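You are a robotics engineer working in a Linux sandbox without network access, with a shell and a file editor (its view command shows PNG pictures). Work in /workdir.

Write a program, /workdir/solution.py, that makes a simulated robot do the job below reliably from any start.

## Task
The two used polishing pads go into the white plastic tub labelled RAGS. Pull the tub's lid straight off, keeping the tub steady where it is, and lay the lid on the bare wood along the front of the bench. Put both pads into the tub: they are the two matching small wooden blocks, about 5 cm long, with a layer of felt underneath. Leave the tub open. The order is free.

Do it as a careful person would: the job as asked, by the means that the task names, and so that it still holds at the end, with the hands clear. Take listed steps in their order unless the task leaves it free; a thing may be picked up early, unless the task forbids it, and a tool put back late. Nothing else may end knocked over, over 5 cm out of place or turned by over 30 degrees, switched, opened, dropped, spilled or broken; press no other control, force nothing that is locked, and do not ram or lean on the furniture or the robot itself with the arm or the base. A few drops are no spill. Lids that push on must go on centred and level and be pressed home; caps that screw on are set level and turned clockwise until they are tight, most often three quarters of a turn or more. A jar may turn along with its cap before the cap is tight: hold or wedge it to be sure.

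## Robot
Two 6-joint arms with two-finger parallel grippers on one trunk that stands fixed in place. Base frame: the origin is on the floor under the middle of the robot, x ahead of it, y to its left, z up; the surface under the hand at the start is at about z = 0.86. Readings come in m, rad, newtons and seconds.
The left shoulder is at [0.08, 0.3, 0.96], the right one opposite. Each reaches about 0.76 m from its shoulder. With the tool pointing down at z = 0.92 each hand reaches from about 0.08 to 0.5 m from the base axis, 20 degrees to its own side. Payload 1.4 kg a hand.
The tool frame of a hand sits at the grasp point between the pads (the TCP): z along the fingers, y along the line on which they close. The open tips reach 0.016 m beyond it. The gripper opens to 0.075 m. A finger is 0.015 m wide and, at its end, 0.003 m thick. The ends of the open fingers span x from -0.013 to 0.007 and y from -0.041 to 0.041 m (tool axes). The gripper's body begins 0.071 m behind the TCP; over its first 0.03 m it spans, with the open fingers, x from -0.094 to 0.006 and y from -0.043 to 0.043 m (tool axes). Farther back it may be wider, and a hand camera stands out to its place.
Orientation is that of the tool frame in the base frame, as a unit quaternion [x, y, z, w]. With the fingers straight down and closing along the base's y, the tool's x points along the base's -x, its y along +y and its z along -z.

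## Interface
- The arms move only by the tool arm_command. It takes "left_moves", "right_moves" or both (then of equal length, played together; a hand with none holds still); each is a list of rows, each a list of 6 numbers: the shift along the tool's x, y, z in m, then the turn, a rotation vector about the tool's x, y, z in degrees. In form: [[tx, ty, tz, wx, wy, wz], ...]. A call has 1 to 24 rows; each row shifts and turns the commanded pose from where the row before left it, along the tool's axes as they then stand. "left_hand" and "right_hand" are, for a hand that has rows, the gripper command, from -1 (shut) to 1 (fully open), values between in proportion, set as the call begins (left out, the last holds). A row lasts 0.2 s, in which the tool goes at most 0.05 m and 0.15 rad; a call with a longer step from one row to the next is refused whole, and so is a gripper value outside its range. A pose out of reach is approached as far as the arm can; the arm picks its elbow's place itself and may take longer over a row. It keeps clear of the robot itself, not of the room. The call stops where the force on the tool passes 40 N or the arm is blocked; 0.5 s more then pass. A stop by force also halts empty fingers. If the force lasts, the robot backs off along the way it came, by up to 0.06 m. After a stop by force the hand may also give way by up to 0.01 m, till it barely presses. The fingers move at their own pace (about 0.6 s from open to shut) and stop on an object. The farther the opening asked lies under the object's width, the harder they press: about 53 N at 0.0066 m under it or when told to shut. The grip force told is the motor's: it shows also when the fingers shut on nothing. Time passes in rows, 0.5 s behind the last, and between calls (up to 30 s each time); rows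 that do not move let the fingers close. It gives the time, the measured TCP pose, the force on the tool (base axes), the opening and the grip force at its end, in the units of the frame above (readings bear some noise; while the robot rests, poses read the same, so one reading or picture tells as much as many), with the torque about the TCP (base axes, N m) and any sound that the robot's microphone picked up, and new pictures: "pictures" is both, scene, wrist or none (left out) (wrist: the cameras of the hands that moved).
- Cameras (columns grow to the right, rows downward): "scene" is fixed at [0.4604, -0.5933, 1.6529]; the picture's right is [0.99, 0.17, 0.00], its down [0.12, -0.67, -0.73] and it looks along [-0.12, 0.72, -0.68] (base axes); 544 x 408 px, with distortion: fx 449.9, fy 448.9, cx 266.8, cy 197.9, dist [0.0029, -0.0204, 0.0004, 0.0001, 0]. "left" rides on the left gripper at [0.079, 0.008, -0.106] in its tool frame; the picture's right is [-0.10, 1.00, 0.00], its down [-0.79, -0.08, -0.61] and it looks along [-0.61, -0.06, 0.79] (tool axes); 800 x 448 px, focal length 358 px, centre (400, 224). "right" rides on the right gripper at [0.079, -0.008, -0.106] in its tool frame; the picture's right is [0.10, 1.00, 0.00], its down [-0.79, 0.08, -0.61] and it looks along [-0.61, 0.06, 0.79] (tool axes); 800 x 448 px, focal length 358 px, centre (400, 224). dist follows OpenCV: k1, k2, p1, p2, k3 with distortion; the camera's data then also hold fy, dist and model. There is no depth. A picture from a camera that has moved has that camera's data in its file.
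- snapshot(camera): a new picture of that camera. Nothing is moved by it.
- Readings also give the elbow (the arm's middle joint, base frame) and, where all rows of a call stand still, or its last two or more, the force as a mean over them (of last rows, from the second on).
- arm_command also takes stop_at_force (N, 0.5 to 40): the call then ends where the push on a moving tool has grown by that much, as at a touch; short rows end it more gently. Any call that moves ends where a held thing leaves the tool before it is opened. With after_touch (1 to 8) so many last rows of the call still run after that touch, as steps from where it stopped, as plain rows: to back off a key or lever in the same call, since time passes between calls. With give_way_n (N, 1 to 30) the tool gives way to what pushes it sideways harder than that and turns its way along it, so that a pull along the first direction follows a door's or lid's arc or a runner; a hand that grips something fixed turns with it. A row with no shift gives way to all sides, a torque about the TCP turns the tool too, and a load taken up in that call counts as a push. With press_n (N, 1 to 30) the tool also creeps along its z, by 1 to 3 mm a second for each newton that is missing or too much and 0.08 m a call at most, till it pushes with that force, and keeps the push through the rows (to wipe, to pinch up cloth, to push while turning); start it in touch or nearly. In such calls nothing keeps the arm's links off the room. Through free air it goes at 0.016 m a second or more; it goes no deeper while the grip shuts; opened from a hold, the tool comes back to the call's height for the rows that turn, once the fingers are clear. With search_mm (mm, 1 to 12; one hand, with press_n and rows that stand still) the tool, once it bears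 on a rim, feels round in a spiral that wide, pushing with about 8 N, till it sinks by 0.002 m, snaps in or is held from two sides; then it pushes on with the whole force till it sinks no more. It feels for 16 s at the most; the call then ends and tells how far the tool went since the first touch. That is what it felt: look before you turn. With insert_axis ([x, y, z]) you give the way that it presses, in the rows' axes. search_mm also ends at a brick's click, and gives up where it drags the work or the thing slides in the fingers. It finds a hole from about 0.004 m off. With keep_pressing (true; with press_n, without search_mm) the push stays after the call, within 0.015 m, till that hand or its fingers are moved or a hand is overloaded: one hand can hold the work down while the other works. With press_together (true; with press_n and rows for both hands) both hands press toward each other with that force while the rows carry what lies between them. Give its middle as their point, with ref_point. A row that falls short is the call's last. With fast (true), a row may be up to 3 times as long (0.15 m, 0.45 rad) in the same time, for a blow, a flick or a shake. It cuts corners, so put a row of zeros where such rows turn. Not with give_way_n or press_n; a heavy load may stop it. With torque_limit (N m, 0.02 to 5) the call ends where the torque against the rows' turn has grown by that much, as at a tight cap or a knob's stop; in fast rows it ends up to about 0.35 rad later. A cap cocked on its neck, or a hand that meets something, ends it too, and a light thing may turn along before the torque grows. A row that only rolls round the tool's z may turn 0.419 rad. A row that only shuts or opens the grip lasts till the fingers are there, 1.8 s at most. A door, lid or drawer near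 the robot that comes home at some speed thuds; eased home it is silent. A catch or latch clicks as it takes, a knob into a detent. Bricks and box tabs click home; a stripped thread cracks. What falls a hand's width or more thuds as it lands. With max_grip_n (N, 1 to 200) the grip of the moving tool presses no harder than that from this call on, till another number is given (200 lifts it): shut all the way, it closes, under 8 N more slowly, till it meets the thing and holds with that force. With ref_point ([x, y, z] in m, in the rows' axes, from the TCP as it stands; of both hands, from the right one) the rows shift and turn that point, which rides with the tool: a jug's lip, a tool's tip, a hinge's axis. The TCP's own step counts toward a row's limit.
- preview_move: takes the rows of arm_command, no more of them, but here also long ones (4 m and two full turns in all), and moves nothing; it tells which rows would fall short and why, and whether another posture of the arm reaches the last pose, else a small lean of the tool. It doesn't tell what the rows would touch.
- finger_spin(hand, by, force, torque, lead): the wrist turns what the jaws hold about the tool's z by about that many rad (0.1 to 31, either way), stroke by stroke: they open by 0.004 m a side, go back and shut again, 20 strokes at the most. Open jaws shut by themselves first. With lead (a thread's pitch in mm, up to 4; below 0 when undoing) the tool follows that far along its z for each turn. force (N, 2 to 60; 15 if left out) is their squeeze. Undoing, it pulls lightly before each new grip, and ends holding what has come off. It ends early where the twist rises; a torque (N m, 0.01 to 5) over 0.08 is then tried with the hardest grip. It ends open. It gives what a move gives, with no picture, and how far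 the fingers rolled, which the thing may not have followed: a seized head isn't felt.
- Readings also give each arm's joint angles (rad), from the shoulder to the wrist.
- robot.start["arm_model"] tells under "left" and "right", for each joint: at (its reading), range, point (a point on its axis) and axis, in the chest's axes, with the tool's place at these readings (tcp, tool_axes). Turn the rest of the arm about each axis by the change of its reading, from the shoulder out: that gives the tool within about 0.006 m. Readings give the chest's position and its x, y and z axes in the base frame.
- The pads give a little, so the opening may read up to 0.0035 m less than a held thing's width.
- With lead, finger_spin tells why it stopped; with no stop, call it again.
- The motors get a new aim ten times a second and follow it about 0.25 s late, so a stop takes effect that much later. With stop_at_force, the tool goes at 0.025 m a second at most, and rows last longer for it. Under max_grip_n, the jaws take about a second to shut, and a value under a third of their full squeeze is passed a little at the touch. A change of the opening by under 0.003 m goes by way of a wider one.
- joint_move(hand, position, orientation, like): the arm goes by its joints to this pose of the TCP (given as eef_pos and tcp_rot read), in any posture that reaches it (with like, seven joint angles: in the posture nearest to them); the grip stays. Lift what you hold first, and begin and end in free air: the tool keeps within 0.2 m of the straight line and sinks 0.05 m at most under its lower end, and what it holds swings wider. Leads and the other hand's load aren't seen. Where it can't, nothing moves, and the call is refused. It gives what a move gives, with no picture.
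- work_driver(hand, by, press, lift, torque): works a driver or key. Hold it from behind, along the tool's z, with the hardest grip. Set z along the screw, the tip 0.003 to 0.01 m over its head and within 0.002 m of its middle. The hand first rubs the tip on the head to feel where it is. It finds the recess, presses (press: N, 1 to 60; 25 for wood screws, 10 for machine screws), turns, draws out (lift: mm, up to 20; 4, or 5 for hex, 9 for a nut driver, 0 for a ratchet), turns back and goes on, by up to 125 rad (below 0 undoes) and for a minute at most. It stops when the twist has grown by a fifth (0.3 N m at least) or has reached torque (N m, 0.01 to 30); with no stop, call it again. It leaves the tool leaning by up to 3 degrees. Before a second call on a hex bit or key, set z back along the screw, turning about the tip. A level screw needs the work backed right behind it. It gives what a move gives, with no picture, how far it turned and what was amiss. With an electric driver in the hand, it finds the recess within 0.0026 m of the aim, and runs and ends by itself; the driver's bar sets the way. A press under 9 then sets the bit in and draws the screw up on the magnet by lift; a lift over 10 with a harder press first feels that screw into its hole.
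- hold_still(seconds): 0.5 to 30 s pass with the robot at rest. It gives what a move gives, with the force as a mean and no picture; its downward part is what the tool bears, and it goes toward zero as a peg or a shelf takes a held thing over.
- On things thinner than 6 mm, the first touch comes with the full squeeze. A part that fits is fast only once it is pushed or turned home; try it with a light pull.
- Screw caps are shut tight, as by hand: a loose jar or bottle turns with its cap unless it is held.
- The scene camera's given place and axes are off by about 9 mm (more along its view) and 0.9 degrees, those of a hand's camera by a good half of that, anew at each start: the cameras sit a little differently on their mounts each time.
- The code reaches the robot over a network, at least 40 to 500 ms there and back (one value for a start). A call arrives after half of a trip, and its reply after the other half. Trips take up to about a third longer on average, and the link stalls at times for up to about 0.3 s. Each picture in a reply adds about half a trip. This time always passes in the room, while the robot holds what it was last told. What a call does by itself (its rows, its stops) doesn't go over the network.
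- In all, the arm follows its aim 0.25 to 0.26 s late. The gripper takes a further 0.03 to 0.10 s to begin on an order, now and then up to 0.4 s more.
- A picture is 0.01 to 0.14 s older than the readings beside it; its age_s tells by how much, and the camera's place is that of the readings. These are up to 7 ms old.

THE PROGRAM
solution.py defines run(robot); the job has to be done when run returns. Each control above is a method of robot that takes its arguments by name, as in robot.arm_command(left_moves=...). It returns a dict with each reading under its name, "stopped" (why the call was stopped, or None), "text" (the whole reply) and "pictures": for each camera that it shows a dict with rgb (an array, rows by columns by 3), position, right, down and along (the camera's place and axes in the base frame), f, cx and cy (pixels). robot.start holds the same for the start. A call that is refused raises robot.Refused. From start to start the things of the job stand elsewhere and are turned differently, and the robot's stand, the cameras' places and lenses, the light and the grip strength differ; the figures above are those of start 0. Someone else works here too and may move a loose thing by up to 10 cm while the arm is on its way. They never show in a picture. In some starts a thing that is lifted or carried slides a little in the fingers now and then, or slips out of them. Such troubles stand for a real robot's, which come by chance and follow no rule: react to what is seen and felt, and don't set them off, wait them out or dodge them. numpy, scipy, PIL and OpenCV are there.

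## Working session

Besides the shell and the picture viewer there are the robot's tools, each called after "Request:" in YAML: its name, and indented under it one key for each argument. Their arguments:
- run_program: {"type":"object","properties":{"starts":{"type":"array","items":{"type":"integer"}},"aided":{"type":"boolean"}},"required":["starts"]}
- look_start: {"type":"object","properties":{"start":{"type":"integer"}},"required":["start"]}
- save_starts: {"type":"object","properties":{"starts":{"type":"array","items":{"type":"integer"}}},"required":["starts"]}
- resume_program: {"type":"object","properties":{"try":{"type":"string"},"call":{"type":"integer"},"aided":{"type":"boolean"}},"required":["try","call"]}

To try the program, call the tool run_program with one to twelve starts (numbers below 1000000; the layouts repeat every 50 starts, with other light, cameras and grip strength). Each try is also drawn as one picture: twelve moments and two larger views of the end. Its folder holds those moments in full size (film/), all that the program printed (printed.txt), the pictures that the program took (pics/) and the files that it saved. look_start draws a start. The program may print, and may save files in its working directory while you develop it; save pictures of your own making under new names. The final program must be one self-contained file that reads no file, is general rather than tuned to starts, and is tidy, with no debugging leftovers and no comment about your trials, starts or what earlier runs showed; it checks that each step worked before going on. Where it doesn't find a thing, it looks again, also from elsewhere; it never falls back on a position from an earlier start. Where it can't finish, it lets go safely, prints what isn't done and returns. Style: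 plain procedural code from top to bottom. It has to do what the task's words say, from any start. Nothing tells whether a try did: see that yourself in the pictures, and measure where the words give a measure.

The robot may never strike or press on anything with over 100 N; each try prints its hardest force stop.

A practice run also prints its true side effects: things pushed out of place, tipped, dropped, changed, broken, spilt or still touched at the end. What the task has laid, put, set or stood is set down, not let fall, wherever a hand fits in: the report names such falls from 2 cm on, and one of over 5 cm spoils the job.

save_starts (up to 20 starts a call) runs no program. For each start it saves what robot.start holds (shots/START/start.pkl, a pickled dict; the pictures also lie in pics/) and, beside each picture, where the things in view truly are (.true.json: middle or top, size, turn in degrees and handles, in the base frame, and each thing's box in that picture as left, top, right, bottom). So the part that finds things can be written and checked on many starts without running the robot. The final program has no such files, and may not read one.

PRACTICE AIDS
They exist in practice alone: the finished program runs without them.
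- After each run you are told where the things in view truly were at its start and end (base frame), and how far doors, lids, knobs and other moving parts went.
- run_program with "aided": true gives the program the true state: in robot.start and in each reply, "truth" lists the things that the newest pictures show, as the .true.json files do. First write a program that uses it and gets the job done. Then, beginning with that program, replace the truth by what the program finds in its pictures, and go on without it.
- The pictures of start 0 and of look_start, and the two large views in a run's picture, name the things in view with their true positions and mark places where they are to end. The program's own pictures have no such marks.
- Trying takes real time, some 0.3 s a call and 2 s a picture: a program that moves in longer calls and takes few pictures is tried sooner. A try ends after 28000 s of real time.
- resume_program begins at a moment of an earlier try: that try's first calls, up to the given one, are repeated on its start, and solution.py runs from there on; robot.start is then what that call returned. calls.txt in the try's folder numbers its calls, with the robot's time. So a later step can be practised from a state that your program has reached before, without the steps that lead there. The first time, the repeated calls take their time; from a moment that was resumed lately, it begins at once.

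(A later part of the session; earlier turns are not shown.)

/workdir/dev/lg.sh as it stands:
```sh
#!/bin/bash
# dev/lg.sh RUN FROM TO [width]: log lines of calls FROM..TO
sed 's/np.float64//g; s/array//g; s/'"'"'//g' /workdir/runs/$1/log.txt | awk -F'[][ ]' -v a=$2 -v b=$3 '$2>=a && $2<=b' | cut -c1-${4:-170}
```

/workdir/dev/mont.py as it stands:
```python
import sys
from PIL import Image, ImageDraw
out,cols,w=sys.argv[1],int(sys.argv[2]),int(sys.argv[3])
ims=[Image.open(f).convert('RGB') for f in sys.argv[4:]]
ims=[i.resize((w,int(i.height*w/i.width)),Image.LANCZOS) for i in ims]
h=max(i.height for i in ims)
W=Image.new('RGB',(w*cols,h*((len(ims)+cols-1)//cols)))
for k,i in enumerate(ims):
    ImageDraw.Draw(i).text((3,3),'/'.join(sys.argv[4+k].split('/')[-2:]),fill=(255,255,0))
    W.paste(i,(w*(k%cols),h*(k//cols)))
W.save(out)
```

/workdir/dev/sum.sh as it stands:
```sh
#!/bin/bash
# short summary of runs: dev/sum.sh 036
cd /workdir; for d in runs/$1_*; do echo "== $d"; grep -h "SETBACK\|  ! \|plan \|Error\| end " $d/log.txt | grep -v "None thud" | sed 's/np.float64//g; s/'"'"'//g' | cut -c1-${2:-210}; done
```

Request:
run_program:
  starts: [9,12,13,16,17,18]
  aided: true

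```text
start 9: the program ran to its end; ended at 181 s after 107 calls; force stops 0; side effects: none; picture: runs/049_start9/film.png
truly, at the start (base frame, m): white tub middle [0.539, 0.089, 0.935], turned 58.0 degrees; felt oil pad middle [0.578, -0.123, 0.874], turned -178.0 degrees; felt wax pad middle [0.42, -0.066, 0.874], turned -54.0 degrees; white tub lid middle [0.539, 0.089, 1.014], turned 58.0 degrees; first new fret middle [0.667, 0.415, 0.894], slid to 0.0 (shut 0.0, open 0.002); guitar bridge middle [0.695, -0.265, 0.869], turned -10.0 degrees; second new fret middle [0.701, 0.415, 0.894], slid to 0.0 (shut 0.0, open 0.002); steel screw dish middle [0.695, -0.165, 0.872], turned -90.0 degrees; sanding block middle [0.715, 0.22, 0.878], turned -2.0 degrees; oil dish middle [0.695, 0.13, 0.874], turned -90.0 degrees; green buffing compound bar middle [0.753, -0.318, 0.871], turned -84.0 degrees; third new fret middle [0.733, 0.415, 0.894], slid to 0.0 (shut 0.0, open 0.002); practice fingerboard middle [0.745, 0.415, 0.875], turned -90.0 degrees; old toothbrush middle [0.765, -0.17, 0.871], turned -88.0 degrees; fret hammer middle [0.775, 0.325, 0.87], turned 0.0 degrees; bone nut blank middle [0.735, 0.045, 0.866], turned -82.0 degrees
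truly, at the end (base frame, m): white tub middle [0.544, 0.096, 0.935], turned 58.0 degrees; bench front strip top [0.505, -0.7, 0.86], turned -90.0 degrees; felt oil pad middle [0.53, 0.083, 0.878], turned -172.0 degrees; felt wax pad middle [0.567, 0.122, 0.89], turned -137.0 degrees; white tub lid middle [0.496, -0.277, 0.863], turned 69.0 degrees; first new fret middle [0.667, 0.415, 0.894], slid to 0.0 (shut 0.0, open 0.002)
truly, parts that move: first new fret slides from 0 (shut) to 2 (open) mm: 0 at the start, 0 to 0 on the way, 0 at the end; second new fret slides from 0 (shut) to 2 (open) mm: 0 at the start, 0 to 0 on the way, 0 at the end; third new fret slides from 0 (shut) to 2 (open) mm: 0 at the start, 0 to 0 on the way, 0 at the end; low E tuning key turns from 0 (shut) to 360 (open) degrees: -0 at the start, -0 to -0 on the way, -0 at the end; A tuning key turns from 0 (shut) to 360 (open) degrees: -0 at the start, -0 to -0 on the way, -0 at the end; D tuning key turns from 0 (shut) to 360 (open) degrees: -0 at the start, -0 to -0 on the way, -0 at the end; pickup selector switch turns from -22 (shut) to 22 (open) degrees: -0 at the start, -0 to -0 on the way, -0 at the end

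start 12: the program ran to its end; ended at 239 s after 116 calls; force stops 0; side effects: none; picture: runs/049_start12/film.png
truly, at the start (base frame, m): white tub middle [0.546, 0.145, 0.935], turned 150.0 degrees; felt oil pad middle [0.58, -0.135, 0.874], turned 87.0 degrees; felt wax pad middle [0.473, -0.099, 0.874], turned 90.0 degrees; white tub lid middle [0.546, 0.145, 1.014], turned 150.0 degrees; oil dish middle [0.695, 0.23, 0.874], turned -90.0 degrees; sanding block middle [0.715, 0.32, 0.878], turned -2.0 degrees; guitar bridge middle [0.695, -0.165, 0.869], turned -10.0 degrees; bone nut blank middle [0.735, 0.145, 0.866], turned -82.0 degrees; steel screw dish middle [0.695, -0.065, 0.872], turned -90.0 degrees; third new fret middle [0.733, 0.515, 0.894], slid to 0.0 (shut 0.0, open 0.002); practice fingerboard middle [0.745, 0.515, 0.875], turned -90.0 degrees; D tuning key middle [0.799, 0.215, 0.905], turned to -0.0 degrees (shut 0.0, open 360.0); A tuning key middle [0.799, 0.18, 0.914], turned to -0.0 degrees (shut 0.0, open 360.0); fret hammer middle [0.775, 0.425, 0.87], turned 0.0 degrees; low E tuning key middle [0.799, 0.145, 0.922], turned to -0.0 degrees (shut 0.0, open 360.0); old toothbrush middle [0.765, -0.07, 0.871], turned -88.0 degrees
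truly, at the end (base frame, m): white tub middle [0.55, 0.149, 0.935], turned 154.0 degrees; bench front strip top [0.505, -0.6, 0.86], turned -90.0 degrees; felt oil pad middle [0.539, 0.142, 0.905], turned 22.0 degrees; felt wax pad middle [0.564, 0.152, 0.878], turned 152.0 degrees; white tub lid middle [0.509, -0.296, 0.863], turned 89.0 degrees
truly, parts that move: third new fret slides from 0 (shut) to 2 (open) mm: 0 at the start, 0 to 0 on the way, 0 at the end; D tuning key turns from 0 (shut) to 360 (open) degrees: -0 at the start, -0 to -0 on the way, -0 at the end; A tuning key turns from 0 (shut) to 360 (open) degrees: -0 at the start, -0 to -0 on the way, -0 at the end; low E tuning key turns from 0 (shut) to 360 (open) degrees: -0 at the start, -0 to -0 on the way, -0 at the end; first new fret slides from 0 (shut) to 2 (open) mm: 0 at the start, 0 to 0 on the way, 0 at the end; second new fret slides from 0 (shut) to 2 (open) mm: 0 at the start, 0 to 0 on the way, 0 at the end; B tuning key turns from 0 (shut) to 360 (open) degrees: 0 at the start, 0 to 0 on the way, 0 at the end; G tuning key turns from 0 (shut) to 360 (open) degrees: 0 at the start, 0 to 0 on the way, 0 at the end

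start 13: the program ran to its end; ended at 307 s after 151 calls; force stops 0; side effects: none; picture: runs/049_start13/film.png
truly, at the start (base frame, m): white tub middle [0.54, 0.072, 0.935], turned -164.0 degrees; felt oil pad middle [0.586, -0.053, 0.874], turned -115.0 degrees; felt wax pad middle [0.45, -0.045, 0.874], turned 23.0 degrees; white tub lid middle [0.54, 0.072, 1.014], turned -164.0 degrees; oil dish middle [0.695, 0.23, 0.874], turned -90.0 degrees; sanding block middle [0.715, 0.32, 0.878], turned -2.0 degrees; bone nut blank middle [0.735, 0.145, 0.866], turned -82.0 degrees; steel screw dish middle [0.695, -0.065, 0.872], turned -90.0 degrees; D tuning key middle [0.799, 0.215, 0.905], turned to -0.0 degrees (shut 0.0, open 360.0); practice fingerboard middle [0.745, 0.515, 0.875], turned -90.0 degrees; A tuning key middle [0.799, 0.18, 0.914], turned to -0.0 degrees (shut 0.0, open 360.0); fret hammer middle [0.775, 0.425, 0.87], turned 0.0 degrees; low E tuning key middle [0.799, 0.145, 0.922], turned to -0.0 degrees (shut 0.0, open 360.0)
truly, at the end (base frame, m): white tub middle [0.541, 0.071, 0.935], turned -161.0 degrees; bench front strip top [0.505, -0.6, 0.86], turned -90.0 degrees; felt oil pad middle [0.538, 0.067, 0.878], turned -162.0 degrees; felt wax pad middle [0.545, 0.046, 0.905], turned 20.0 degrees; white tub lid middle [0.52, 0.265, 0.863], turned -90.0 degrees
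truly, parts that move: D tuning key turns from 0 (shut) to 360 (open) degrees: -0 at the start, -0 to -0 on the way, -0 at the end; A tuning key turns from 0 (shut) to 360 (open) degrees: -0 at the start, -0 to -0 on the way, -0 at the end; low E tuning key turns from 0 (shut) to 360 (open) degrees: -0 at the start, -0 to -0 on the way, -0 at the end; first new fret slides from 0 (shut) to 2 (open) mm: 0 at the start, 0 to 0 on the way, 0 at the end; second new fret slides from 0 (shut) to 2 (open) mm: 0 at the start, 0 to 0 on the way, 0 at the end; third new fret slides from 0 (shut) to 2 (open) mm: 0 at the start, 0 to 0 on the way, 0 at the end; pickup selector switch turns from -22 (shut) to 22 (open) degrees: -0 at the start, -0 to -0 on the way, -0 at the end
Setback: stopped in row 4 (left hand): the held thing left the tool; the commanded pose is now the measured one.
Setback: the lid has slipped out of the left hand.

start 16: the program ran to its end; ended at 224 s after 123 calls; force stops 0; side effects: none; picture: runs/049_start16/film.png
truly, at the start (base frame, m): white tub middle [0.485, 0.048, 0.935], turned -18.0 degrees; bench front strip top [0.455, -0.65, 0.86], turned -90.0 degrees; felt oil pad middle [0.545, -0.129, 0.874], turned -75.0 degrees; felt wax pad middle [0.412, -0.102, 0.874], turned -20.0 degrees; guitar bridge middle [0.645, -0.215, 0.869], turned -10.0 degrees; sanding block middle [0.665, 0.27, 0.878], turned -2.0 degrees; oil dish middle [0.645, 0.18, 0.874], turned -90.0 degrees; white tub lid middle [0.485, 0.048, 1.014], turned -18.0 degrees; green buffing compound bar middle [0.703, -0.268, 0.871], turned -84.0 degrees; steel screw dish middle [0.645, -0.115, 0.872], turned -90.0 degrees; practice fingerboard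 middle [0.695, 0.465, 0.875], turned -90.0 degrees; bone nut blank middle [0.685, 0.095, 0.866], turned -82.0 degrees; fret hammer middle [0.725, 0.375, 0.87], turned 0.0 degrees; old toothbrush middle [0.715, -0.12, 0.871], turned -88.0 degrees; D tuning key middle [0.749, 0.165, 0.905], turned to -0.0 degrees (shut 0.0, open 360.0); A tuning key middle [0.749, 0.13, 0.914], turned to -0.0 degrees (shut 0.0, open 360.0)
truly, at the end (base frame, m): white tub middle [0.488, 0.05, 0.935], turned -17.0 degrees; bench front strip top [0.455, -0.65, 0.86], turned -90.0 degrees; white tub lid middle [0.459, -0.277, 0.863], turned -80.0 degrees
truly, parts that move: D tuning key turns from 0 (shut) to 360 (open) degrees: -0 at the start, -0 to -0 on the way, -0 at the end; A tuning key turns from 0 (shut) to 360 (open) degrees: -0 at the start, -0 to -0 on the way, -0 at the end; first new fret slides from 0 (shut) to 2 (open) mm: 0 at the start, 0 to 0 on the way, 0 at the end; second new fret slides from 0 (shut) to 2 (open) mm: 0 at the start, 0 to 0 on the way, 0 at the end; low E tuning key turns from 0 (shut) to 360 (open) degrees: -0 at the start, -0 to -0 on the way, -0 at the end; high E tuning key turns from 0 (shut) to 360 (open) degrees: 0 at the start, 0 to 0 on the way, 0 at the end; pickup selector switch turns from -22 (shut) to 22 (open) degrees: -0 at the start, -0 to -0 on the way, -0 at the end
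Setback: the right camera does not show the pad where it was expected.

start 17: the program ran to its end; ended at 236 s after 124 calls; force stops 0; side effects: none; picture: runs/049_start17/film.png
truly, at the start (base frame, m): white tub middle [0.461, 0.195, 0.935], turned 167.0 degrees; felt oil pad middle [0.475, -0.159, 0.874], turned 134.0 degrees; felt wax pad middle [0.528, -0.037, 0.874], turned 98.0 degrees; white tub lid middle [0.461, 0.195, 1.014], turned 167.0 degrees; pickup screw middle [0.638, -0.065, 0.869], turned -77.0 degrees; pickup screw middle [0.649, -0.068, 0.869], turned -109.0 degrees; steel screw dish middle [0.645, -0.065, 0.872], turned -90.0 degrees; oil dish middle [0.645, 0.23, 0.874], turned -90.0 degrees; sanding block middle [0.665, 0.32, 0.878], turned -2.0 degrees; old toothbrush middle [0.715, -0.07, 0.871], turned -88.0 degrees; bone nut blank middle [0.685, 0.145, 0.866], turned -82.0 degrees; gold guitar middle [0.8, -0.251, 0.926], turned -90.0 degrees; practice fingerboard middle [0.695, 0.515, 0.875], turned -90.0 degrees
truly, at the end (base frame, m): white tub middle [0.462, 0.2, 0.935], turned 166.0 degrees; bench front strip top [0.455, -0.6, 0.86], turned -90.0 degrees; felt oil pad middle [0.486, 0.202, 0.906], turned 167.0 degrees; white tub lid middle [0.457, -0.337, 0.863], turned 85.0 degrees; first new fret middle [0.617, 0.515, 0.894], slid to 0.0 (shut 0.0, open 0.002); second new fret middle [0.651, 0.515, 0.894], slid to 0.0 (shut 0.0, open 0.002)
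truly, parts that move: low E tuning key turns from 0 (shut) to 360 (open) degrees: -0 at the start, -0 to -0 on the way, -0 at the end; A tuning key turns from 0 (shut) to 360 (open) degrees: -0 at the start, -0 to -0 on the way, -0 at the end; D tuning key turns from 0 (shut) to 360 (open) degrees: -0 at the start, -0 to -0 on the way, -0 at the end; pickup selector switch turns from -22 (shut) to 22 (open) degrees: -0 at the start, -0 to -0 on the way, -0 at the end; second new fret slides from 0 (shut) to 2 (open) mm: 0 at the start, 0 to 0 on the way, 0 at the end; third new fret slides from 0 (shut) to 2 (open) mm: 0 at the start, 0 to 0 on the way, 0 at the end; first new fret slides from 0 (shut) to 2 (open) mm: 0 at the start, 0 to 0 on the way, 0 at the end
Setback: the left camera does not show the pad where it was expected.

start 18: the program ran to its end; ended at 271 s after 130 calls; force stops 0; side effects: none; picture: runs/049_start18/film.png
truly, at the start (base frame, m): white tub middle [0.497, 0.088, 0.935], turned -120.0 degrees; felt oil pad middle [0.482, -0.079, 0.874], turned 43.0 degrees; felt wax pad middle [0.379, -0.277, 0.874], turned -97.0 degrees; white tub lid middle [0.497, 0.088, 1.014], turned -120.0 degrees; sanding block middle [0.665, 0.27, 0.878], turned -2.0 degrees; first new fret middle [0.617, 0.465, 0.894], slid to 0.0 (shut 0.0, open 0.002); oil dish middle [0.645, 0.18, 0.874], turned -90.0 degrees; practice fingerboard middle [0.695, 0.465, 0.875], turned -90.0 degrees; fret hammer middle [0.725, 0.375, 0.87], turned 0.0 degrees
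truly, at the end (base frame, m): white tub middle [0.494, 0.091, 0.935], turned -123.0 degrees; bench front strip top [0.455, -0.65, 0.86], turned -90.0 degrees; white tub lid middle [0.454, 0.365, 0.863], turned -133.0 degrees
truly, parts that move: first new fret slides from 0 (shut) to 2 (open) mm: 0 at the start, 0 to 0 on the way, 0 at the end; second new fret slides from 0 (shut) to 2 (open) mm: 0 at the start, 0 to 0 on the way, 0 at the end; third new fret slides from 0 (shut) to 2 (open) mm: 0 at the start, 0 to 0 on the way, 0 at the end; low E tuning key turns from 0 (shut) to 360 (open) degrees: -0 at the start, -0 to -0 on the way, -0 at the end; pickup selector switch turns from -22 (shut) to 22 (open) degrees: -0 at the start, -0 to -0 on the way, -0 at the end; A tuning key turns from 0 (shut) to 360 (open) degrees: -0 at the start, -0 to -0 on the way, -0 at the end; D tuning key turns from 0 (shut) to 360 (open) degrees: -0 at the start, -0 to -0 on the way, -0 at the end
Setback: the right camera does not show the pad where it was expected.
```

```bash
cd /workdir; dev/sum.sh 049 190 | grep -v "plan "; dev/lg.sh 049_start13 30 100 190 | grep -v "press\|grasp \|release \|search\|pads" | sed 's/oil pad.* w / w /' | head -90
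```

```text
== runs/049_start12
[25 t=52]    ! None pop
[116 t=239] end ite tub:[0.55, 0.149, 0.935]y154t0 tub lid:[0.509, -0.296, 0.863]y89t0 oil pad:[0.539, 0.142, 0.905]y22t20 wax pad:[0.564, 0.152, 0.878]y152t0
== runs/049_start13
[26 t=52]    ! None pop
[44 t=78]    ! stopped in row 4 (left hand): the held thing left the tool; the commanded pose is now the measured one None
[44 t=78]   SETBACK in draw_lid stopped in row 4 (left hand): the held thing left the tool; the commanded pose is now the measured one
[151 t=307] end ite tub:[0.541, 0.071, 0.935]y-161t0 tub lid:[0.52, 0.265, 0.863]y-90t0 oil pad:[0.538, 0.067, 0.878]y-162t0 wax pad:[0.545, 0.046, 0.905]y20t9
== runs/049_start16
[25 t=47]    ! None pop
[70 t=116]   SETBACK in pick_pad the right camera does not show the pad where it was expected
[123 t=224] end ite tub:[0.488, 0.05, 0.935]y-17t0 tub lid:[0.459, -0.277, 0.863]y-80t0 oil pad:[0.48, 0.048, 0.89]y-100t90 wax pad:[0.508, 0.066, 0.89]y-59t90
== runs/049_start17
[25 t=46]    ! None pop
[96 t=174]   SETBACK in pick_pad the left camera does not show the pad where it was expected
[124 t=235] end ite tub:[0.462, 0.2, 0.935]y166t0 tub lid:[0.457, -0.337, 0.863]y85t0 oil pad:[0.486, 0.202, 0.906]y167t0 wax pad:[0.467, 0.204, 0.878]y18t0
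== runs/049_start18
[25 t=51]    ! None pop
[70 t=134]   SETBACK in pick_pad the right camera does not show the pad where it was expected
[130 t=271] end ite tub:[0.494, 0.091, 0.935]y-123t0 tub lid:[0.454, 0.365, 0.863]y-133t0 oil pad:[0.529, 0.099, 0.89]y-103t90 wax pad:[0.501, 0.06, 0.89]y43t90
== runs/049_start9
[24 t=43]    ! None pop
[107 t=181] end ite tub:[0.544, 0.096, 0.935]y58t0 tub lid:[0.496, -0.277, 0.863]y69t0 oil pad:[0.53, 0.083, 0.878]y-172t0 wax pad:[0.567, 0.122, 0.89]y-137t90
[30 t=58]   after loosen_lid ite tub:[0.54, 0.07, 0.935]y-163t0 tub lid:[0.54, 0.07, 1.018]y-163t4  w [0.0267, 0.0042]
[31 t=60]   grip left 0.004 -> 0.0036 0.1 true tcp [0.533 0.142 1.   ]
[32 t=61] pinch_lid
[35 t=65]   settle 2 {left: ([-0., -0., -0.])}
[37 t=68]   settle 2 {left: ([1., 1., 3.])}
[38 t=70]   grip left 0 -> 0.0057 58.2 true tcp [0.534 0.141 1.015]
[39 t=70]   after pinch_lid ite tub:[0.542, 0.069, 0.935]y-163t0 tub lid:[0.542, 0.069, 1.015]y-164t0  w [0.0057, 0.00
[39 t=70] lift_lid left 0.025
[40 t=73]   settle 1 {left: ([ 0., -4., -4.])}
[41 t=73]   v08 sight left open_tub_edges score 0.60 h 0.175 at [0.541 0.064 0.265] vs truth [ 0. -5.] -3deg dz 1.3 tilt 4.3 (0.7s)
[42 t=73]   after lift_lid ite tub:[0.541, 0.069, 0.935]y-162t0 tub lid:[0.541, 0.064, 1.035]y-164t0  w [0.0057, 0.004
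[42 t=73] draw_lid
[44 t=78]    ! stopped in row 4 (left hand): the held thing left the tool; the commanded pose is now the measured one None
[44 t=78]   SETBACK in draw_lid stopped in row 4 (left hand): the held thing left the tool; the commanded pose is now the measured one
[45 t=78]   after draw_lid ite tub:[0.541, 0.069, 0.935]y-162t0 tub lid:[0.542, 0.076, 1.014]y-164t0  w [0.0, 0.0042]
[46 t=80]   grip left 0 -> 0.0 40.0 true tcp [0.529 0.159 1.032]
[46 t=80] look_for_tub
[50 t=89]   rebase left None
[52 t=94] look_over_bench
[54 t=100]   v10 sight right shut_tub_edges score 0.59 h 0.207 at [0.527 0.094 0.368] vs truth [-14.  25.] 3deg dz -24.2 tilt 2.8 (0.8s)
[56 t=104]   v11 sight right shut_tub_edges score 0.27 h 0.231 at [ 0.62  -0.006  0.241] vs truth [ 79. -75.] -4deg dz -4.1 tilt 1.1 (0.8s)
[59 t=112]   v12 sight left shut_tub_edges score 0.46 h 0.222 at [0.538 0.053 0.263] vs truth [ -3. -16.] -3deg dz 3.8 tilt 1.8 (1.0s)
[61 t=118]   v13 sight left shut_tub_edges score 0.51 h 0.212 at [0.527 0.046 0.269] vs truth [-14. -23.] -3deg dz -7.1 tilt 3.6 (0.8s)
[62 t=122] brace_tub
[65 t=133]   v14 sight left open_tub_edges score 0.63 h 0.149 at [0.533 0.066 0.254] vs truth [-8. -3.] -3deg dz -2.4 tilt 4.4 (0.9s)
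[66 t=133]   v15 sight right open_tub_edges score 0.66 h 0.136 at [0.522 0.068 0.301] vs truth [-19.  -1.] -1deg dz -12.1 tilt 9.0 (0.9s)
[68 t=139]   settle 2 {left: ([ 1.,  1., -1.]), right: ([-1.,  0.,  0.])}
[69 t=139]   v16 sight left open_tub_edges score 0.47 h 0.138 at [0.537 0.07  0.306] vs truth [-4.  1.] -0deg dz -2.7 tilt 4.1 (0.5s)
[70 t=139]   v17 sight right open_tub_edges score 0.60 h 0.135 at [0.528 0.078 0.292] vs truth [-13.   9.] -1deg dz -7.5 tilt 9.5 (0.4s)
[71 t=139]   after brace_tub ite tub:[0.541, 0.069, 0.935]y-162t0 tub lid:[0.542, 0.076, 1.014]y-164t0  w [0.004, 0.00
[71 t=139] push_lid_back
[73 t=146]   settle 2 {right: ([ 1.,  0., -1.])}
[74 t=148]   settle 1 {right: ([-0., -1., -1.])}
[75 t=149]   settle 1 {right: ([ 0., -0.,  1.])}
[77 t=152]   settle 2 {right: ([ 0.,  0., -2.])}
[79 t=155]   settle 2 {right: ([ 0., -0.,  0.])}
[80 t=155]   after push_lid_back ite tub:[0.541, 0.071, 0.935]y-161t0 tub lid:[0.542, 0.078, 1.014]y-163t0  w [0.004, 
[80 t=155] pinch_lid
[83 t=160]   settle 2 {left: ([-1.,  1.,  2.])}
[85 t=164]   settle 2 {left: ([ 1., -1., -1.])}
[87 t=166]   settle 2 {left: ([-0.,  1., -4.])}
[88 t=168]   grip left 0 -> 0.0057 57.7 true tcp [0.524 0.139 1.01 ]
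[89 t=168]   after pinch_lid ite tub:[0.541, 0.071, 0.935]y-161t0 tub lid:[0.542, 0.078, 1.014]y-163t1  w [0.0057, 0.0
[89 t=168] lift_lid left 0.04
[90 t=171]   settle 1 {left: ([0., 1., 0.])}
[91 t=171]   after lift_lid ite tub:[0.541, 0.071, 0.935]y-161t0 tub lid:[0.542, 0.078, 1.053]y-163t2  w [0.0057, 0.00
[91 t=171] lay_lid
[93 t=178]   lay at [0.499 0.26  0.   ] strip 0.499
[96 t=188]   settle 1 {left: ([ 0., -1.,  1.])}
[97 t=190]   grip left 0.026 -> 0.0256 0.1 true tcp [0.464 0.273 0.905]
```

Request:
run_program:
  starts: [19,20,21,22,23,24]
  aided: true

```text
start 19: the program ran to its end; ended at 129 s after 44 calls; force stops 0; side effects: none; picture: runs/050_start19/film.png
truly, at the start (base frame, m): white tub middle [0.528, -0.015, 0.935], turned -163.0 degrees; bench front strip top [0.505, -0.65, 0.86], turned -90.0 degrees; felt oil pad middle [0.577, -0.125, 0.874], turned 85.0 degrees; felt wax pad middle [0.421, -0.131, 0.874], turned -103.0 degrees; guitar bridge middle [0.695, -0.215, 0.869], turned -10.0 degrees; first new fret middle [0.667, 0.465, 0.894], slid to 0.0 (shut 0.0, open 0.002); white tub lid middle [0.528, -0.015, 1.014], turned -163.0 degrees; steel screw dish middle [0.695, -0.115, 0.872], turned -90.0 degrees; green buffing compound bar middle [0.753, -0.268, 0.871], turned -84.0 degrees; practice fingerboard middle [0.745, 0.465, 0.875], turned -90.0 degrees
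truly, at the end (base frame, m): white tub middle [0.528, -0.015, 0.935], turned -163.0 degrees; bench front strip top [0.505, -0.65, 0.86], turned -90.0 degrees; felt oil pad middle [0.577, -0.125, 0.874], turned 85.0 degrees; felt wax pad middle [0.421, -0.131, 0.874], turned -103.0 degrees
truly, parts that move: first new fret slides from 0 (shut) to 2 (open) mm: 0 at the start, 0 to 0 on the way, 0 at the end; low E tuning key turns from 0 (shut) to 360 (open) degrees: -0 at the start, -0 to -0 on the way, -0 at the end; A tuning key turns from 0 (shut) to 360 (open) degrees: -0 at the start, -0 to -0 on the way, -0 at the end; second new fret slides from 0 (shut) to 2 (open) mm: 0 at the start, 0 to 0 on the way, 0 at the end; pickup selector switch turns from -22 (shut) to 22 (open) degrees: -0 at the start, -0 to -0 on the way, -0 at the end
Setback: the left camera does not show the tub where it was expected.
Setback: the left camera does not show the tub where it was expected.
Setback: the left camera does not show the tub where it was expected.
Setback: the left camera does not show the tub where it was expected.
Not done: the lid is still on the tub.
Not done: 2 of the two pads did not get into the tub.

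start 20: the program ran to its end; ended at 212 s after 115 calls; force stops 0; side effects: none; picture: runs/050_start20/film.png
truly, at the start (base frame, m): white tub middle [0.542, 0.087, 0.935], turned -109.0 degrees; bench front strip top [0.505, -0.55, 0.86], turned -90.0 degrees; felt oil pad middle [0.58, -0.065, 0.874], turned -12.0 degrees; felt wax pad middle [0.457, -0.178, 0.874], turned 122.0 degrees; white tub lid middle [0.542, 0.087, 1.014], turned -109.0 degrees; oil dish middle [0.695, 0.28, 0.874], turned -90.0 degrees; sanding block middle [0.715, 0.37, 0.878], turned -2.0 degrees; guitar bridge middle [0.695, -0.115, 0.869], turned -10.0 degrees; bone nut blank middle [0.735, 0.195, 0.866], turned -82.0 degrees; green buffing compound bar middle [0.753, -0.168, 0.871], turned -84.0 degrees; D tuning key middle [0.799, 0.265, 0.905], turned to -0.0 degrees (shut 0.0, open 360.0); A tuning key middle [0.799, 0.23, 0.914], turned to -0.0 degrees (shut 0.0, open 360.0); steel screw dish middle [0.695, -0.015, 0.872], turned -90.0 degrees; low E tuning key middle [0.799, 0.195, 0.922], turned to -0.0 degrees (shut 0.0, open 360.0); fret hammer middle [0.775, 0.475, 0.87], turned 0.0 degrees; practice fingerboard middle [0.745, 0.565, 0.875], turned -90.0 degrees
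truly, at the end (base frame, m): white tub middle [0.542, 0.089, 0.935], turned -108.0 degrees; bench front strip top [0.505, -0.55, 0.86], turned -90.0 degrees; felt oil pad middle [0.53, 0.07, 0.88], turned -47.0 degrees; white tub lid middle [0.518, 0.337, 0.863], turned -146.0 degrees
truly, parts that move: D tuning key turns from 0 (shut) to 360 (open) degrees: -0 at the start, -0 to -0 on the way, -0 at the end; A tuning key turns from 0 (shut) to 360 (open) degrees: -0 at the start, -0 to -0 on the way, -0 at the end; low E tuning key turns from 0 (shut) to 360 (open) degrees: -0 at the start, -0 to -0 on the way, -0 at the end; pickup selector switch turns from -22 (shut) to 22 (open) degrees: -0 at the start, -0 to -0 on the way, -0 at the end; first new fret slides from 0 (shut) to 2 (open) mm: 0 at the start, 0 to 0 on the way, 0 at the end; second new fret slides from 0 (shut) to 2 (open) mm: 0 at the start, 0 to 0 on the way, 0 at the end; third new fret slides from 0 (shut) to 2 (open) mm: 0 at the start, 0 to 0 on the way, 0 at the end

start 21: the program ran to its end; ended at 191 s after 103 calls; force stops 0; side effects: none; picture: runs/050_start21/film.png
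truly, at the start (base frame, m): white tub middle [0.487, -0.035, 0.935], turned -140.0 degrees; felt oil pad middle [0.472, -0.2, 0.874], turned -175.0 degrees; felt wax pad middle [0.537, -0.166, 0.874], turned 92.0 degrees; guitar bridge middle [0.645, -0.265, 0.869], turned -10.0 degrees; steel screw dish middle [0.645, -0.165, 0.872], turned -90.0 degrees; white tub lid middle [0.487, -0.035, 1.014], turned -140.0 degrees
truly, at the end (base frame, m): white tub middle [0.485, -0.036, 0.935], turned -144.0 degrees; bench front strip top [0.455, -0.7, 0.86], turned -90.0 degrees; felt wax pad middle [0.478, -0.055, 0.89], turned -147.0 degrees; white tub lid middle [0.455, 0.179, 0.863], turned -102.0 degrees
truly, parts that move: first new fret slides from 0 (shut) to 2 (open) mm: 0 at the start, 0 to 0 on the way, 0 at the end; second new fret slides from 0 (shut) to 2 (open) mm: 0 at the start, 0 to 0 on the way, 0 at the end; pickup selector switch turns from -22 (shut) to 22 (open) degrees: -0 at the start, -0 to -0 on the way, -0 at the end; low E tuning key turns from 0 (shut) to 360 (open) degrees: -0 at the start, -0 to -0 on the way, -0 at the end; A tuning key turns from 0 (shut) to 360 (open) degrees: -0 at the start, -0 to -0 on the way, -0 at the end; D tuning key turns from 0 (shut) to 360 (open) degrees: -0 at the start, -0 to -0 on the way, -0 at the end; B tuning key turns from 0 (shut) to 360 (open) degrees: 0 at the start, 0 to 0 on the way, 0 at the end

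start 22: the program ran to its end; ended at 188 s after 111 calls; force stops 0; side effects: none; picture: runs/050_start22/film.png
truly, at the start (base frame, m): white tub middle [0.529, 0.268, 0.935], turned 162.0 degrees; felt oil pad middle [0.552, 0.041, 0.874], turned -160.0 degrees; felt wax pad middle [0.589, -0.046, 0.874], turned 55.0 degrees; white tub lid middle [0.529, 0.268, 1.014], turned 162.0 degrees; guitar bridge middle [0.695, -0.115, 0.869], turned -10.0 degrees; pickup selector switch middle [0.75, -0.284, 0.967], turned to -0.0 degrees (shut -22.0, open 22.0); green buffing compound bar middle [0.753, -0.168, 0.871], turned -84.0 degrees; oil dish middle [0.695, 0.28, 0.874], turned -90.0 degrees; steel screw dish middle [0.695, -0.015, 0.872], turned -90.0 degrees; sanding block middle [0.715, 0.37, 0.878], turned -2.0 degrees; bone nut blank middle [0.735, 0.195, 0.866], turned -82.0 degrees
truly, at the end (base frame, m): white tub middle [0.533, 0.274, 0.935], turned 163.0 degrees; bench front strip top [0.505, -0.55, 0.86], turned -90.0 degrees; felt oil pad middle [0.571, 0.278, 0.89], turned 74.0 degrees; felt wax pad middle [0.534, 0.265, 0.878], turned 127.0 degrees; white tub lid middle [0.499, -0.185, 0.863], turned 88.0 degrees
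truly, parts that move: pickup selector switch turns from -22 (shut) to 22 (open) degrees: -0 at the start, -0 to -0 on the way, -0 at the end; low E tuning key turns from 0 (shut) to 360 (open) degrees: -0 at the start, -0 to -0 on the way, -0 at the end; A tuning key turns from 0 (shut) to 360 (open) degrees: -0 at the start, -0 to -0 on the way, -0 at the end; D tuning key turns from 0 (shut) to 360 (open) degrees: -0 at the start, -0 to -0 on the way, -0 at the end; third new fret slides from 0 (shut) to 2 (open) mm: 0 at the start, 0 to 0 on the way, 0 at the end; G tuning key turns from 0 (shut) to 360 (open) degrees: 0 at the start, 0 to 0 on the way, 0 at the end; high E tuning key turns from 0 (shut) to 360 (open) degrees: 0 at the start, 0 to 0 on the way, 0 at the end; B tuning key turns from 0 (shut) to 360 (open) degrees: 0 at the start, 0 to 0 on the way, 0 at the end

start 23: the program ran to its end; ended at 176 s after 106 calls; force stops 0; side effects: none; picture: runs/050_start23/film.png
truly, at the start (base frame, m): white tub middle [0.491, 0.05, 0.935], turned -115.0 degrees; felt oil pad middle [0.498, -0.124, 0.874], turned 135.0 degrees; felt wax pad middle [0.415, -0.104, 0.874], turned -162.0 degrees; oil dish middle [0.645, 0.23, 0.874], turned -90.0 degrees; sanding block middle [0.665, 0.32, 0.878], turned -2.0 degrees; guitar bridge middle [0.645, -0.165, 0.869], turned -10.0 degrees; white tub lid middle [0.491, 0.05, 1.014], turned -115.0 degrees; bone nut blank middle [0.685, 0.145, 0.866], turned -82.0 degrees; pickup screw middle [0.638, -0.065, 0.869], turned -77.0 degrees; steel screw dish middle [0.645, -0.065, 0.872], turned -90.0 degrees; D tuning key middle [0.749, 0.215, 0.905], turned to -0.0 degrees (shut 0.0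, open 360.0); practice fingerboard middle [0.695, 0.515, 0.875], turned -90.0 degrees; fret hammer middle [0.725, 0.425, 0.87], turned 0.0 degrees; A tuning key middle [0.749, 0.18, 0.914], turned to -0.0 degrees (shut 0.0, open 360.0); low E tuning key middle [0.749, 0.145, 0.922], turned to -0.0 degrees (shut 0.0, open 360.0); gold guitar middle [0.8, -0.251, 0.926], turned -90.0 degrees
truly, at the end (base frame, m): white tub middle [0.495, 0.052, 0.935], turned -113.0 degrees; bench front strip top [0.455, -0.6, 0.86], turned -90.0 degrees; white tub lid middle [0.454, -0.274, 0.863], turned -108.0 degrees
truly, parts that move: D tuning key turns from 0 (shut) to 360 (open) degrees: -0 at the start, -0 to -0 on the way, -0 at the end; A tuning key turns from 0 (shut) to 360 (open) degrees: -0 at the start, -0 to -0 on the way, -0 at the end; low E tuning key turns from 0 (shut) to 360 (open) degrees: -0 at the start, -0 to -0 on the way, -0 at the end; first new fret slides from 0 (shut) to 2 (open) mm: 0 at the start, 0 to 0 on the way, 0 at the end; second new fret slides from 0 (shut) to 2 (open) mm: 0 at the start, 0 to 0 on the way, 0 at the end; pickup selector switch turns from -22 (shut) to 22 (open) degrees: -0 at the start, -0 to -0 on the way, -0 at the end

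start 24: the program ran to its end; ended at 331 s after 182 calls; force stops 0; side effects: none; picture: runs/050_start24/film.png
truly, at the start (base frame, m): white tub middle [0.525, 0.17, 0.935], turned -139.0 degrees; bench front strip top [0.505, -0.6, 0.86], turned -90.0 degrees; felt oil pad middle [0.58, -0.203, 0.874], turned 86.0 degrees; felt wax pad middle [0.469, -0.132, 0.874], turned 104.0 degrees; white tub lid middle [0.525, 0.17, 1.014], turned -139.0 degrees; guitar bridge middle [0.695, -0.165, 0.869], turned -10.0 degrees; green buffing compound bar middle [0.753, -0.218, 0.871], turned -84.0 degrees; pickup screw middle [0.688, -0.065, 0.869], turned -77.0 degrees; pickup screw middle [0.699, -0.068, 0.869], turned -109.0 degrees; steel screw dish middle [0.695, -0.065, 0.872], turned -90.0 degrees; practice fingerboard middle [0.745, 0.515, 0.875], turned -90.0 degrees; old toothbrush middle [0.765, -0.07, 0.871], turned -88.0 degrees
truly, at the end (base frame, m): white tub middle [0.524, 0.173, 0.935], turned -138.0 degrees; bench front strip top [0.505, -0.6, 0.86], turned -90.0 degrees; felt oil pad middle [0.495, 0.146, 0.89], turned -129.0 degrees; white tub lid middle [0.516, -0.357, 0.863], turned 175.0 degrees
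truly, parts that move: D tuning key turns from 0 (shut) to 360 (open) degrees: -0 at the start, -0 to -0 on the way, -0 at the end; first new fret slides from 0 (shut) to 2 (open) mm: 0 at the start, 0 to 0 on the way, 0 at the end; A tuning key turns from 0 (shut) to 360 (open) degrees: -0 at the start, -0 to -0 on the way, -0 at the end; low E tuning key turns from 0 (shut) to 360 (open) degrees: -0 at the start, -0 to -0 on the way, -0 at the end; second new fret slides from 0 (shut) to 2 (open) mm: 0 at the start, 0 to 0 on the way, 0 at the end; third new fret slides from 0 (shut) to 2 (open) mm: 0 at the start, 0 to 0 on the way, 0 at the end; pickup selector switch turns from -22 (shut) to 22 (open) degrees: -0 at the start, -0 to -0 on the way, -0 at the end; bass thumbwheel turns from 0 (shut) to 360 (open) degrees: 0 at the start, 0 to 0 on the way, 0 at the end
Setback: the cameras disagree on where the tub stands.
Setback: stopped in row 7 (right hand): the held thing left the tool; the commanded pose is now the measured one.
Setback: the lid has slipped out of the right hand.
Setback: the cameras disagree on where the tub stands.
```

```bash
cd /workdir; dev/sum.sh 050 190 | grep -v "plan "
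```

```text
== runs/050_start19
[12 t=28]   SETBACK in brace_tub the left camera does not show the tub where it was expected
[21 t=57]   SETBACK in brace_tub the left camera does not show the tub where it was expected
[30 t=85]   SETBACK in brace_tub the left camera does not show the tub where it was expected
[41 t=118]   SETBACK in brace_tub the left camera does not show the tub where it was expected
[44 t=129] end ite tub:[0.528, -0.015, 0.935]y-163t0 tub lid:[0.528, -0.015, 1.014]y-163t0 oil pad:[0.577, -0.125, 0.874]y85t0 wax pad:[0.421, -0.131, 0.874]y-103t0
== runs/050_start20
[27 t=48]    ! None pop
[115 t=212] end ite tub:[0.542, 0.089, 0.935]y-108t0 tub lid:[0.518, 0.337, 0.863]y-146t0 oil pad:[0.53, 0.07, 0.88]y-47t90 wax pad:[0.569, 0.084, 0.89]y24t90
== runs/050_start21
[21 t=43]    ! None pop
[103 t=191] end ite tub:[0.485, -0.036, 0.935]y-144t0 tub lid:[0.455, 0.179, 0.863]y-102t0 oil pad:[0.506, -0.038, 0.89]y26t90 wax pad:[0.478, -0.055, 0.89]y-147t90
== runs/050_start22
[25 t=42]    ! None pop
[111 t=188] end ite tub:[0.533, 0.274, 0.935]y163t0 tub lid:[0.499, -0.185, 0.863]y88t0 oil pad:[0.571, 0.278, 0.89]y74t90 wax pad:[0.534, 0.265, 0.878]y127t0
== runs/050_start23
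[23 t=41]    ! None pop
[106 t=176] end ite tub:[0.495, 0.052, 0.935]y-113t0 tub lid:[0.454, -0.274, 0.863]y-108t0 oil pad:[0.482, 0.064, 0.878]y158t180 wax pad:[0.488, 0.026, 0.88]y161t90
== runs/050_start24
[13 t=24]   SETBACK in brace_tub the cameras disagree on where the tub stands
[35 t=68]    ! None pop
[54 t=89]    ! stopped in row 7 (right hand): the held thing left the tool; the commanded pose is now the measured one None
[54 t=89]   SETBACK in draw_lid stopped in row 7 (right hand): the held thing left the tool; the commanded pose is now the measured one
[77 t=137]   SETBACK in brace_tub the cameras disagree on where the tub stands
[182 t=331] end ite tub:[0.524, 0.173, 0.935]y-138t0 tub lid:[0.516, -0.357, 0.863]y175t0 oil pad:[0.495, 0.146, 0.89]y-129t90 wax pad:[0.546, 0.181, 0.88]y102t90
```

```bash
cd /workdir; dev/lg.sh 050_start19 0 21 230 | grep -v "pads"; echo; dev/lg.sh 050_start24 0 24 230 | grep -v pads; echo;  dev/lg.sh 050_start24 44 90 200 | grep -v "pads\|search" | sed 's/oil pad.* w / w /'; python3 dev/mont.py m.png 2 640 runs/050_start19/v0[3-7].png runs/050_start24/v0[45].png; ls runs/050_start19/*.png
```

```text
[1 t=0]   v01 search shut_tub_edges [0.58, 0.38, 0.36] [ 0.535 -0.002  0.295]
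[2 t=3] look_for_tub
[5 t=8]   v02 search shut_tub_edges [0.58, 0.35, 0.34] [ 0.535 -0.002  0.282]
[5 t=8] look_over_bench
[7 t=13]   v03 sight right shut_tub_edges score 0.54 h 0.217 at [0.514 0.017 0.36 ] vs truth [-14.  32.] 4deg dz -1.8 tilt 5.4 (0.8s)
[9 t=17]   v04 sight right shut_tub_edges score 0.55 h 0.222 at [ 0.503 -0.     0.36 ] vs truth [-25.  15.] 4deg dz -0.1 tilt 6.1 (0.7s)
[9 t=17]   plan 0.23 left {left: (-74, skew, 5, pitch, -0.06, roll, -1, shift, 0.0, half, 0.047), right: (106, skew, -30, pitch, 0.1, roll, 1, shift, -0.0, half, 0.047)}
[9 t=17] brace_tub
[12 t=28]   v05 sight left shut_tub_edges score 0.33 h 0.151 at [ 0.564 -0.036  0.3  ] vs truth [ 36. -21.] 0deg dz 11.0 tilt 6.7 (0.9s)
[12 t=28]   SETBACK in brace_tub the left camera does not show the tub where it was expected
[13 t=28]   after brace_tub ite tub:[0.528, -0.015, 0.935]y-163t0 tub lid:[0.528, -0.015, 1.014]y-163t0 oil pad:[0.577, -0.125, 0.874]y85t0 wax pad:[0.421, -0.131, 0.874]y-103t0 w [0.0035, 0.0035]
[13 t=28] look_for_tub
[16 t=40]   v06 search shut_tub_edges [0.57, 0.36, 0.36] [ 0.535 -0.002  0.291]
[16 t=40] look_over_bench
[18 t=44]   v07 sight right shut_tub_edges score 0.53 h 0.217 at [0.514 0.016 0.356] vs truth [-14.  31.] 3deg dz -2.3 tilt 5.1 (0.8s)
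[18 t=44]   plan 0.94 left {left: (-73, skew, 5, pitch, -0.06, roll, -1, shift, 0.0, half, 0.047), right: (107, skew, -30, pitch, 0.1, roll, 1, shift, -0.0, half, 0.047)}
[18 t=44] brace_tub
[21 t=57]   v08 sight left shut_tub_edges score 0.33 h 0.137 at [ 0.56  -0.039  0.26 ] vs truth [ 32. -24.] -2deg dz -6.0 tilt 2.9 (0.9s)
[21 t=57]   SETBACK in brace_tub the left camera does not show the tub where it was expected

[1 t=0]   v01 search shut_tub_edges [0.54, 0.28, 0.21] [0.531 0.177 0.724]
[2 t=2] look_for_tub
[6 t=8]   v02 search shut_tub_edges [0.56, 0.26, 0.25] [0.531 0.175 0.718]
[6 t=8] look_over_bench
[8 t=12]   v03 sight right shut_tub_edges score 0.58 h 0.223 at [0.533 0.174 0.688] vs truth [8. 4.] -2deg dz 3.4 tilt 4.4 (0.7s)
[8 t=12]   plan 1.61 right {right: (41, skew, 0, pitch, -0.06, roll, 1, shift, 0.0, half, 0.064), left: (-139, skew, 65, pitch, 0.3, roll, -1, shift, -0.0, half, 0.064)}
[8 t=12] brace_tub
[12 t=24]   v04 sight left shut_tub_edges score 0.48 h 0.137 at [0.559 0.135 0.786] vs truth [ 34. -35.] 4deg dz 0.8 tilt 2.6 (1.1s)
[13 t=24]   v05 sight right shut_tub_edges score 0.45 h 0.122 at [0.517 0.171 0.729] vs truth [-8.  1.] 1deg dz -18.1 tilt 4.4 (0.8s)
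[13 t=24]   SETBACK in brace_tub the cameras disagree on where the tub stands
[14 t=24]   after brace_tub ite tub:[0.525, 0.17, 0.935]y-139t0 tub lid:[0.525, 0.17, 1.014]y-139t0 oil pad:[0.58, -0.203, 0.874]y86t0 wax pad:[0.469, -0.132, 0.874]y104t0 w [0.0042, 0.0033]
[14 t=24] look_for_tub
[17 t=35]   v06 search shut_tub_edges [0.56, 0.26, 0.26] [0.53  0.176 0.705]
[17 t=35] look_over_bench
[19 t=39]   v07 sight right shut_tub_edges score 0.56 h 0.209 at [0.536 0.174 0.684] vs truth [11.  4.] -2deg dz -6.9 tilt 3.4 (0.7s)
[19 t=39]   plan 2.32 right {right: (40, skew, 0, pitch, -0.06, roll, 1, shift, 0.0, half, 0.064), left: (-140, skew, 65, pitch, 0.3, roll, -1, shift, -0.0, half, 0.064)}
[19 t=39] brace_tub
[22 t=50]   v08 sight left shut_tub_edges score 0.59 h 0.136 at [0.533 0.166 0.743] vs truth [ 8. -4.] 2deg dz -0.3 tilt 2.6 (1.1s)
[23 t=50]   v09 sight right shut_tub_edges score 0.52 h 0.128 at [0.517 0.171 0.729] vs truth [-8.  1.] 1deg dz -21.5 tilt 4.2 (0.8s)

[44 t=78]   settle 2 {right: ([-0.,  1., -2.])}
[46 t=80]   settle 2 {right: ([-1.,  1.,  2.])}
[47 t=82]   grip right 0 -> 0.0057 57.3 true tcp [0.466 0.117 1.015]
[48 t=82]   after pinch_lid ite tub:[0.525, 0.171, 0.935]y-138t0 tub lid:[0.526, 0.172, 1.015]y-138t1  w [0.0042, 0.0057]
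[48 t=82] lift_lid right 0.025
[50 t=85]   settle 2 {right: ([-1.,  1.,  2.])}
[51 t=85]   v12 sight right open_tub_edges score 0.57 h 0.181 at [0.516 0.174 0.743] vs truth [-9.  3.] 1deg dz -22.4 tilt 3.7 (0.5s)
[52 t=85]   after lift_lid ite tub:[0.525, 0.171, 0.935]y-138t0 tub lid:[0.526, 0.172, 1.041]y-138t1  w [0.0042, 0.0057]
[52 t=85] draw_lid
[54 t=89]    ! stopped in row 7 (right hand): the held thing left the tool; the commanded pose is now the measured one None
[54 t=89]   SETBACK in draw_lid stopped in row 7 (right hand): the held thing left the tool; the commanded pose is now the measured one
[55 t=89]   after draw_lid ite tub:[0.526, 0.172, 0.935]y-138t0 tub lid:[0.529, 0.18, 1.014]y-137t0  w [0.0042, 0.0]
[56 t=90]   grip right 0 -> 0.0 41.1 true tcp [0.447 0.102 1.024]
[56 t=90] look_for_tub
[62 t=104]   rebase right None
[63 t=104] look_over_bench
[65 t=109]   v14 sight right shut_tub_edges score 0.58 h 0.235 at [0.535 0.178 0.748] vs truth [10.  7.] 1deg dz 0.3 tilt 3.8 (0.7s)
[67 t=113]   v15 sight right shut_tub_edges score 0.51 h 0.216 at [0.539 0.167 0.716] vs truth [14. -4.] -1deg dz -3.2 tilt 3.8 (0.5s)
[70 t=119]   v16 sight left shut_tub_edges score 0.52 h 0.216 at [0.53  0.179 0.733] vs truth [5. 8.] -0deg dz 1.2 tilt 3.5 (1.1s)
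[72 t=124]   v17 sight left shut_tub_edges score 0.48 h 0.220 at [0.53  0.166 0.722] vs truth [ 5. -5.] -1deg dz 0.3 tilt 4.3 (1.0s)
[73 t=128] brace_tub
[76 t=137]   v18 sight left open_tub_edges score 0.54 h 0.124 at [0.568 0.127 0.771] vs truth [ 43. -44.] 2deg dz -11.8 tilt 3.2 (1.0s)
[77 t=137]   v19 sight right open_tub_edges score 0.48 h 0.123 at [0.516 0.171 0.717] vs truth [-9. -0.] -1deg dz -21.3 tilt 4.2 (0.8s)
[77 t=137]   SETBACK in brace_tub the cameras disagree on where the tub stands
[78 t=137]   after brace_tub ite tub:[0.525, 0.171, 0.935]y-138t0 tub lid:[0.529, 0.18, 1.014]y-137t0  w [0.0042, 0.004]
[78 t=137] look_for_tub
[81 t=148] look_over_bench
[83 t=153]   v21 sight right shut_tub_edges score 0.57 h 0.221 at [0.536 0.179 0.743] vs truth [11.  8.] 1deg dz -0.2 tilt 4.0 (0.6s)
[85 t=157]   v22 sight right shut_tub_edges score 0.53 h 0.220 at [0.538 0.168 0.713] vs truth [13. -3.] -1deg dz -1.4 tilt 3.8 (0.5s)
[88 t=164]   v23 sight left shut_tub_edges score 0.51 h 0.220 at [0.532 0.179 0.742] vs truth [7. 8.] 1deg dz 4.0 tilt 3.5 (1.0s)
[90 t=168]   v24 sight left shut_tub_edges score 0.48 h 0.218 at [0.528 0.167 0.716] vs truth [ 3. -4.] -1deg dz 1.3 tilt 4.1 (0.9s)
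runs/050_start19/film.png
runs/050_start19/v03.png
runs/050_start19/v04.png
runs/050_start19/v05.png
runs/050_start19/v07.png
runs/050_start19/v08.png
runs/050_start19/v10.png
runs/050_start19/v11.png
runs/050_start19/v13.png
runs/050_start19/v14.png
runs/050_start19/v15.png
```

```bash
cd /workdir; python3 dev/mont.py m.png 2 640 runs/050_start19/v05.png runs/050_start19/v08.png runs/050_start24/v04.png runs/050_start24/v08.png runs/050_start24/v18.png runs/050_start19/v15.png; ls -la m.png
```

```text
-rw-r--r-- 1 agent agent 1899072 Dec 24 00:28 m.png
```

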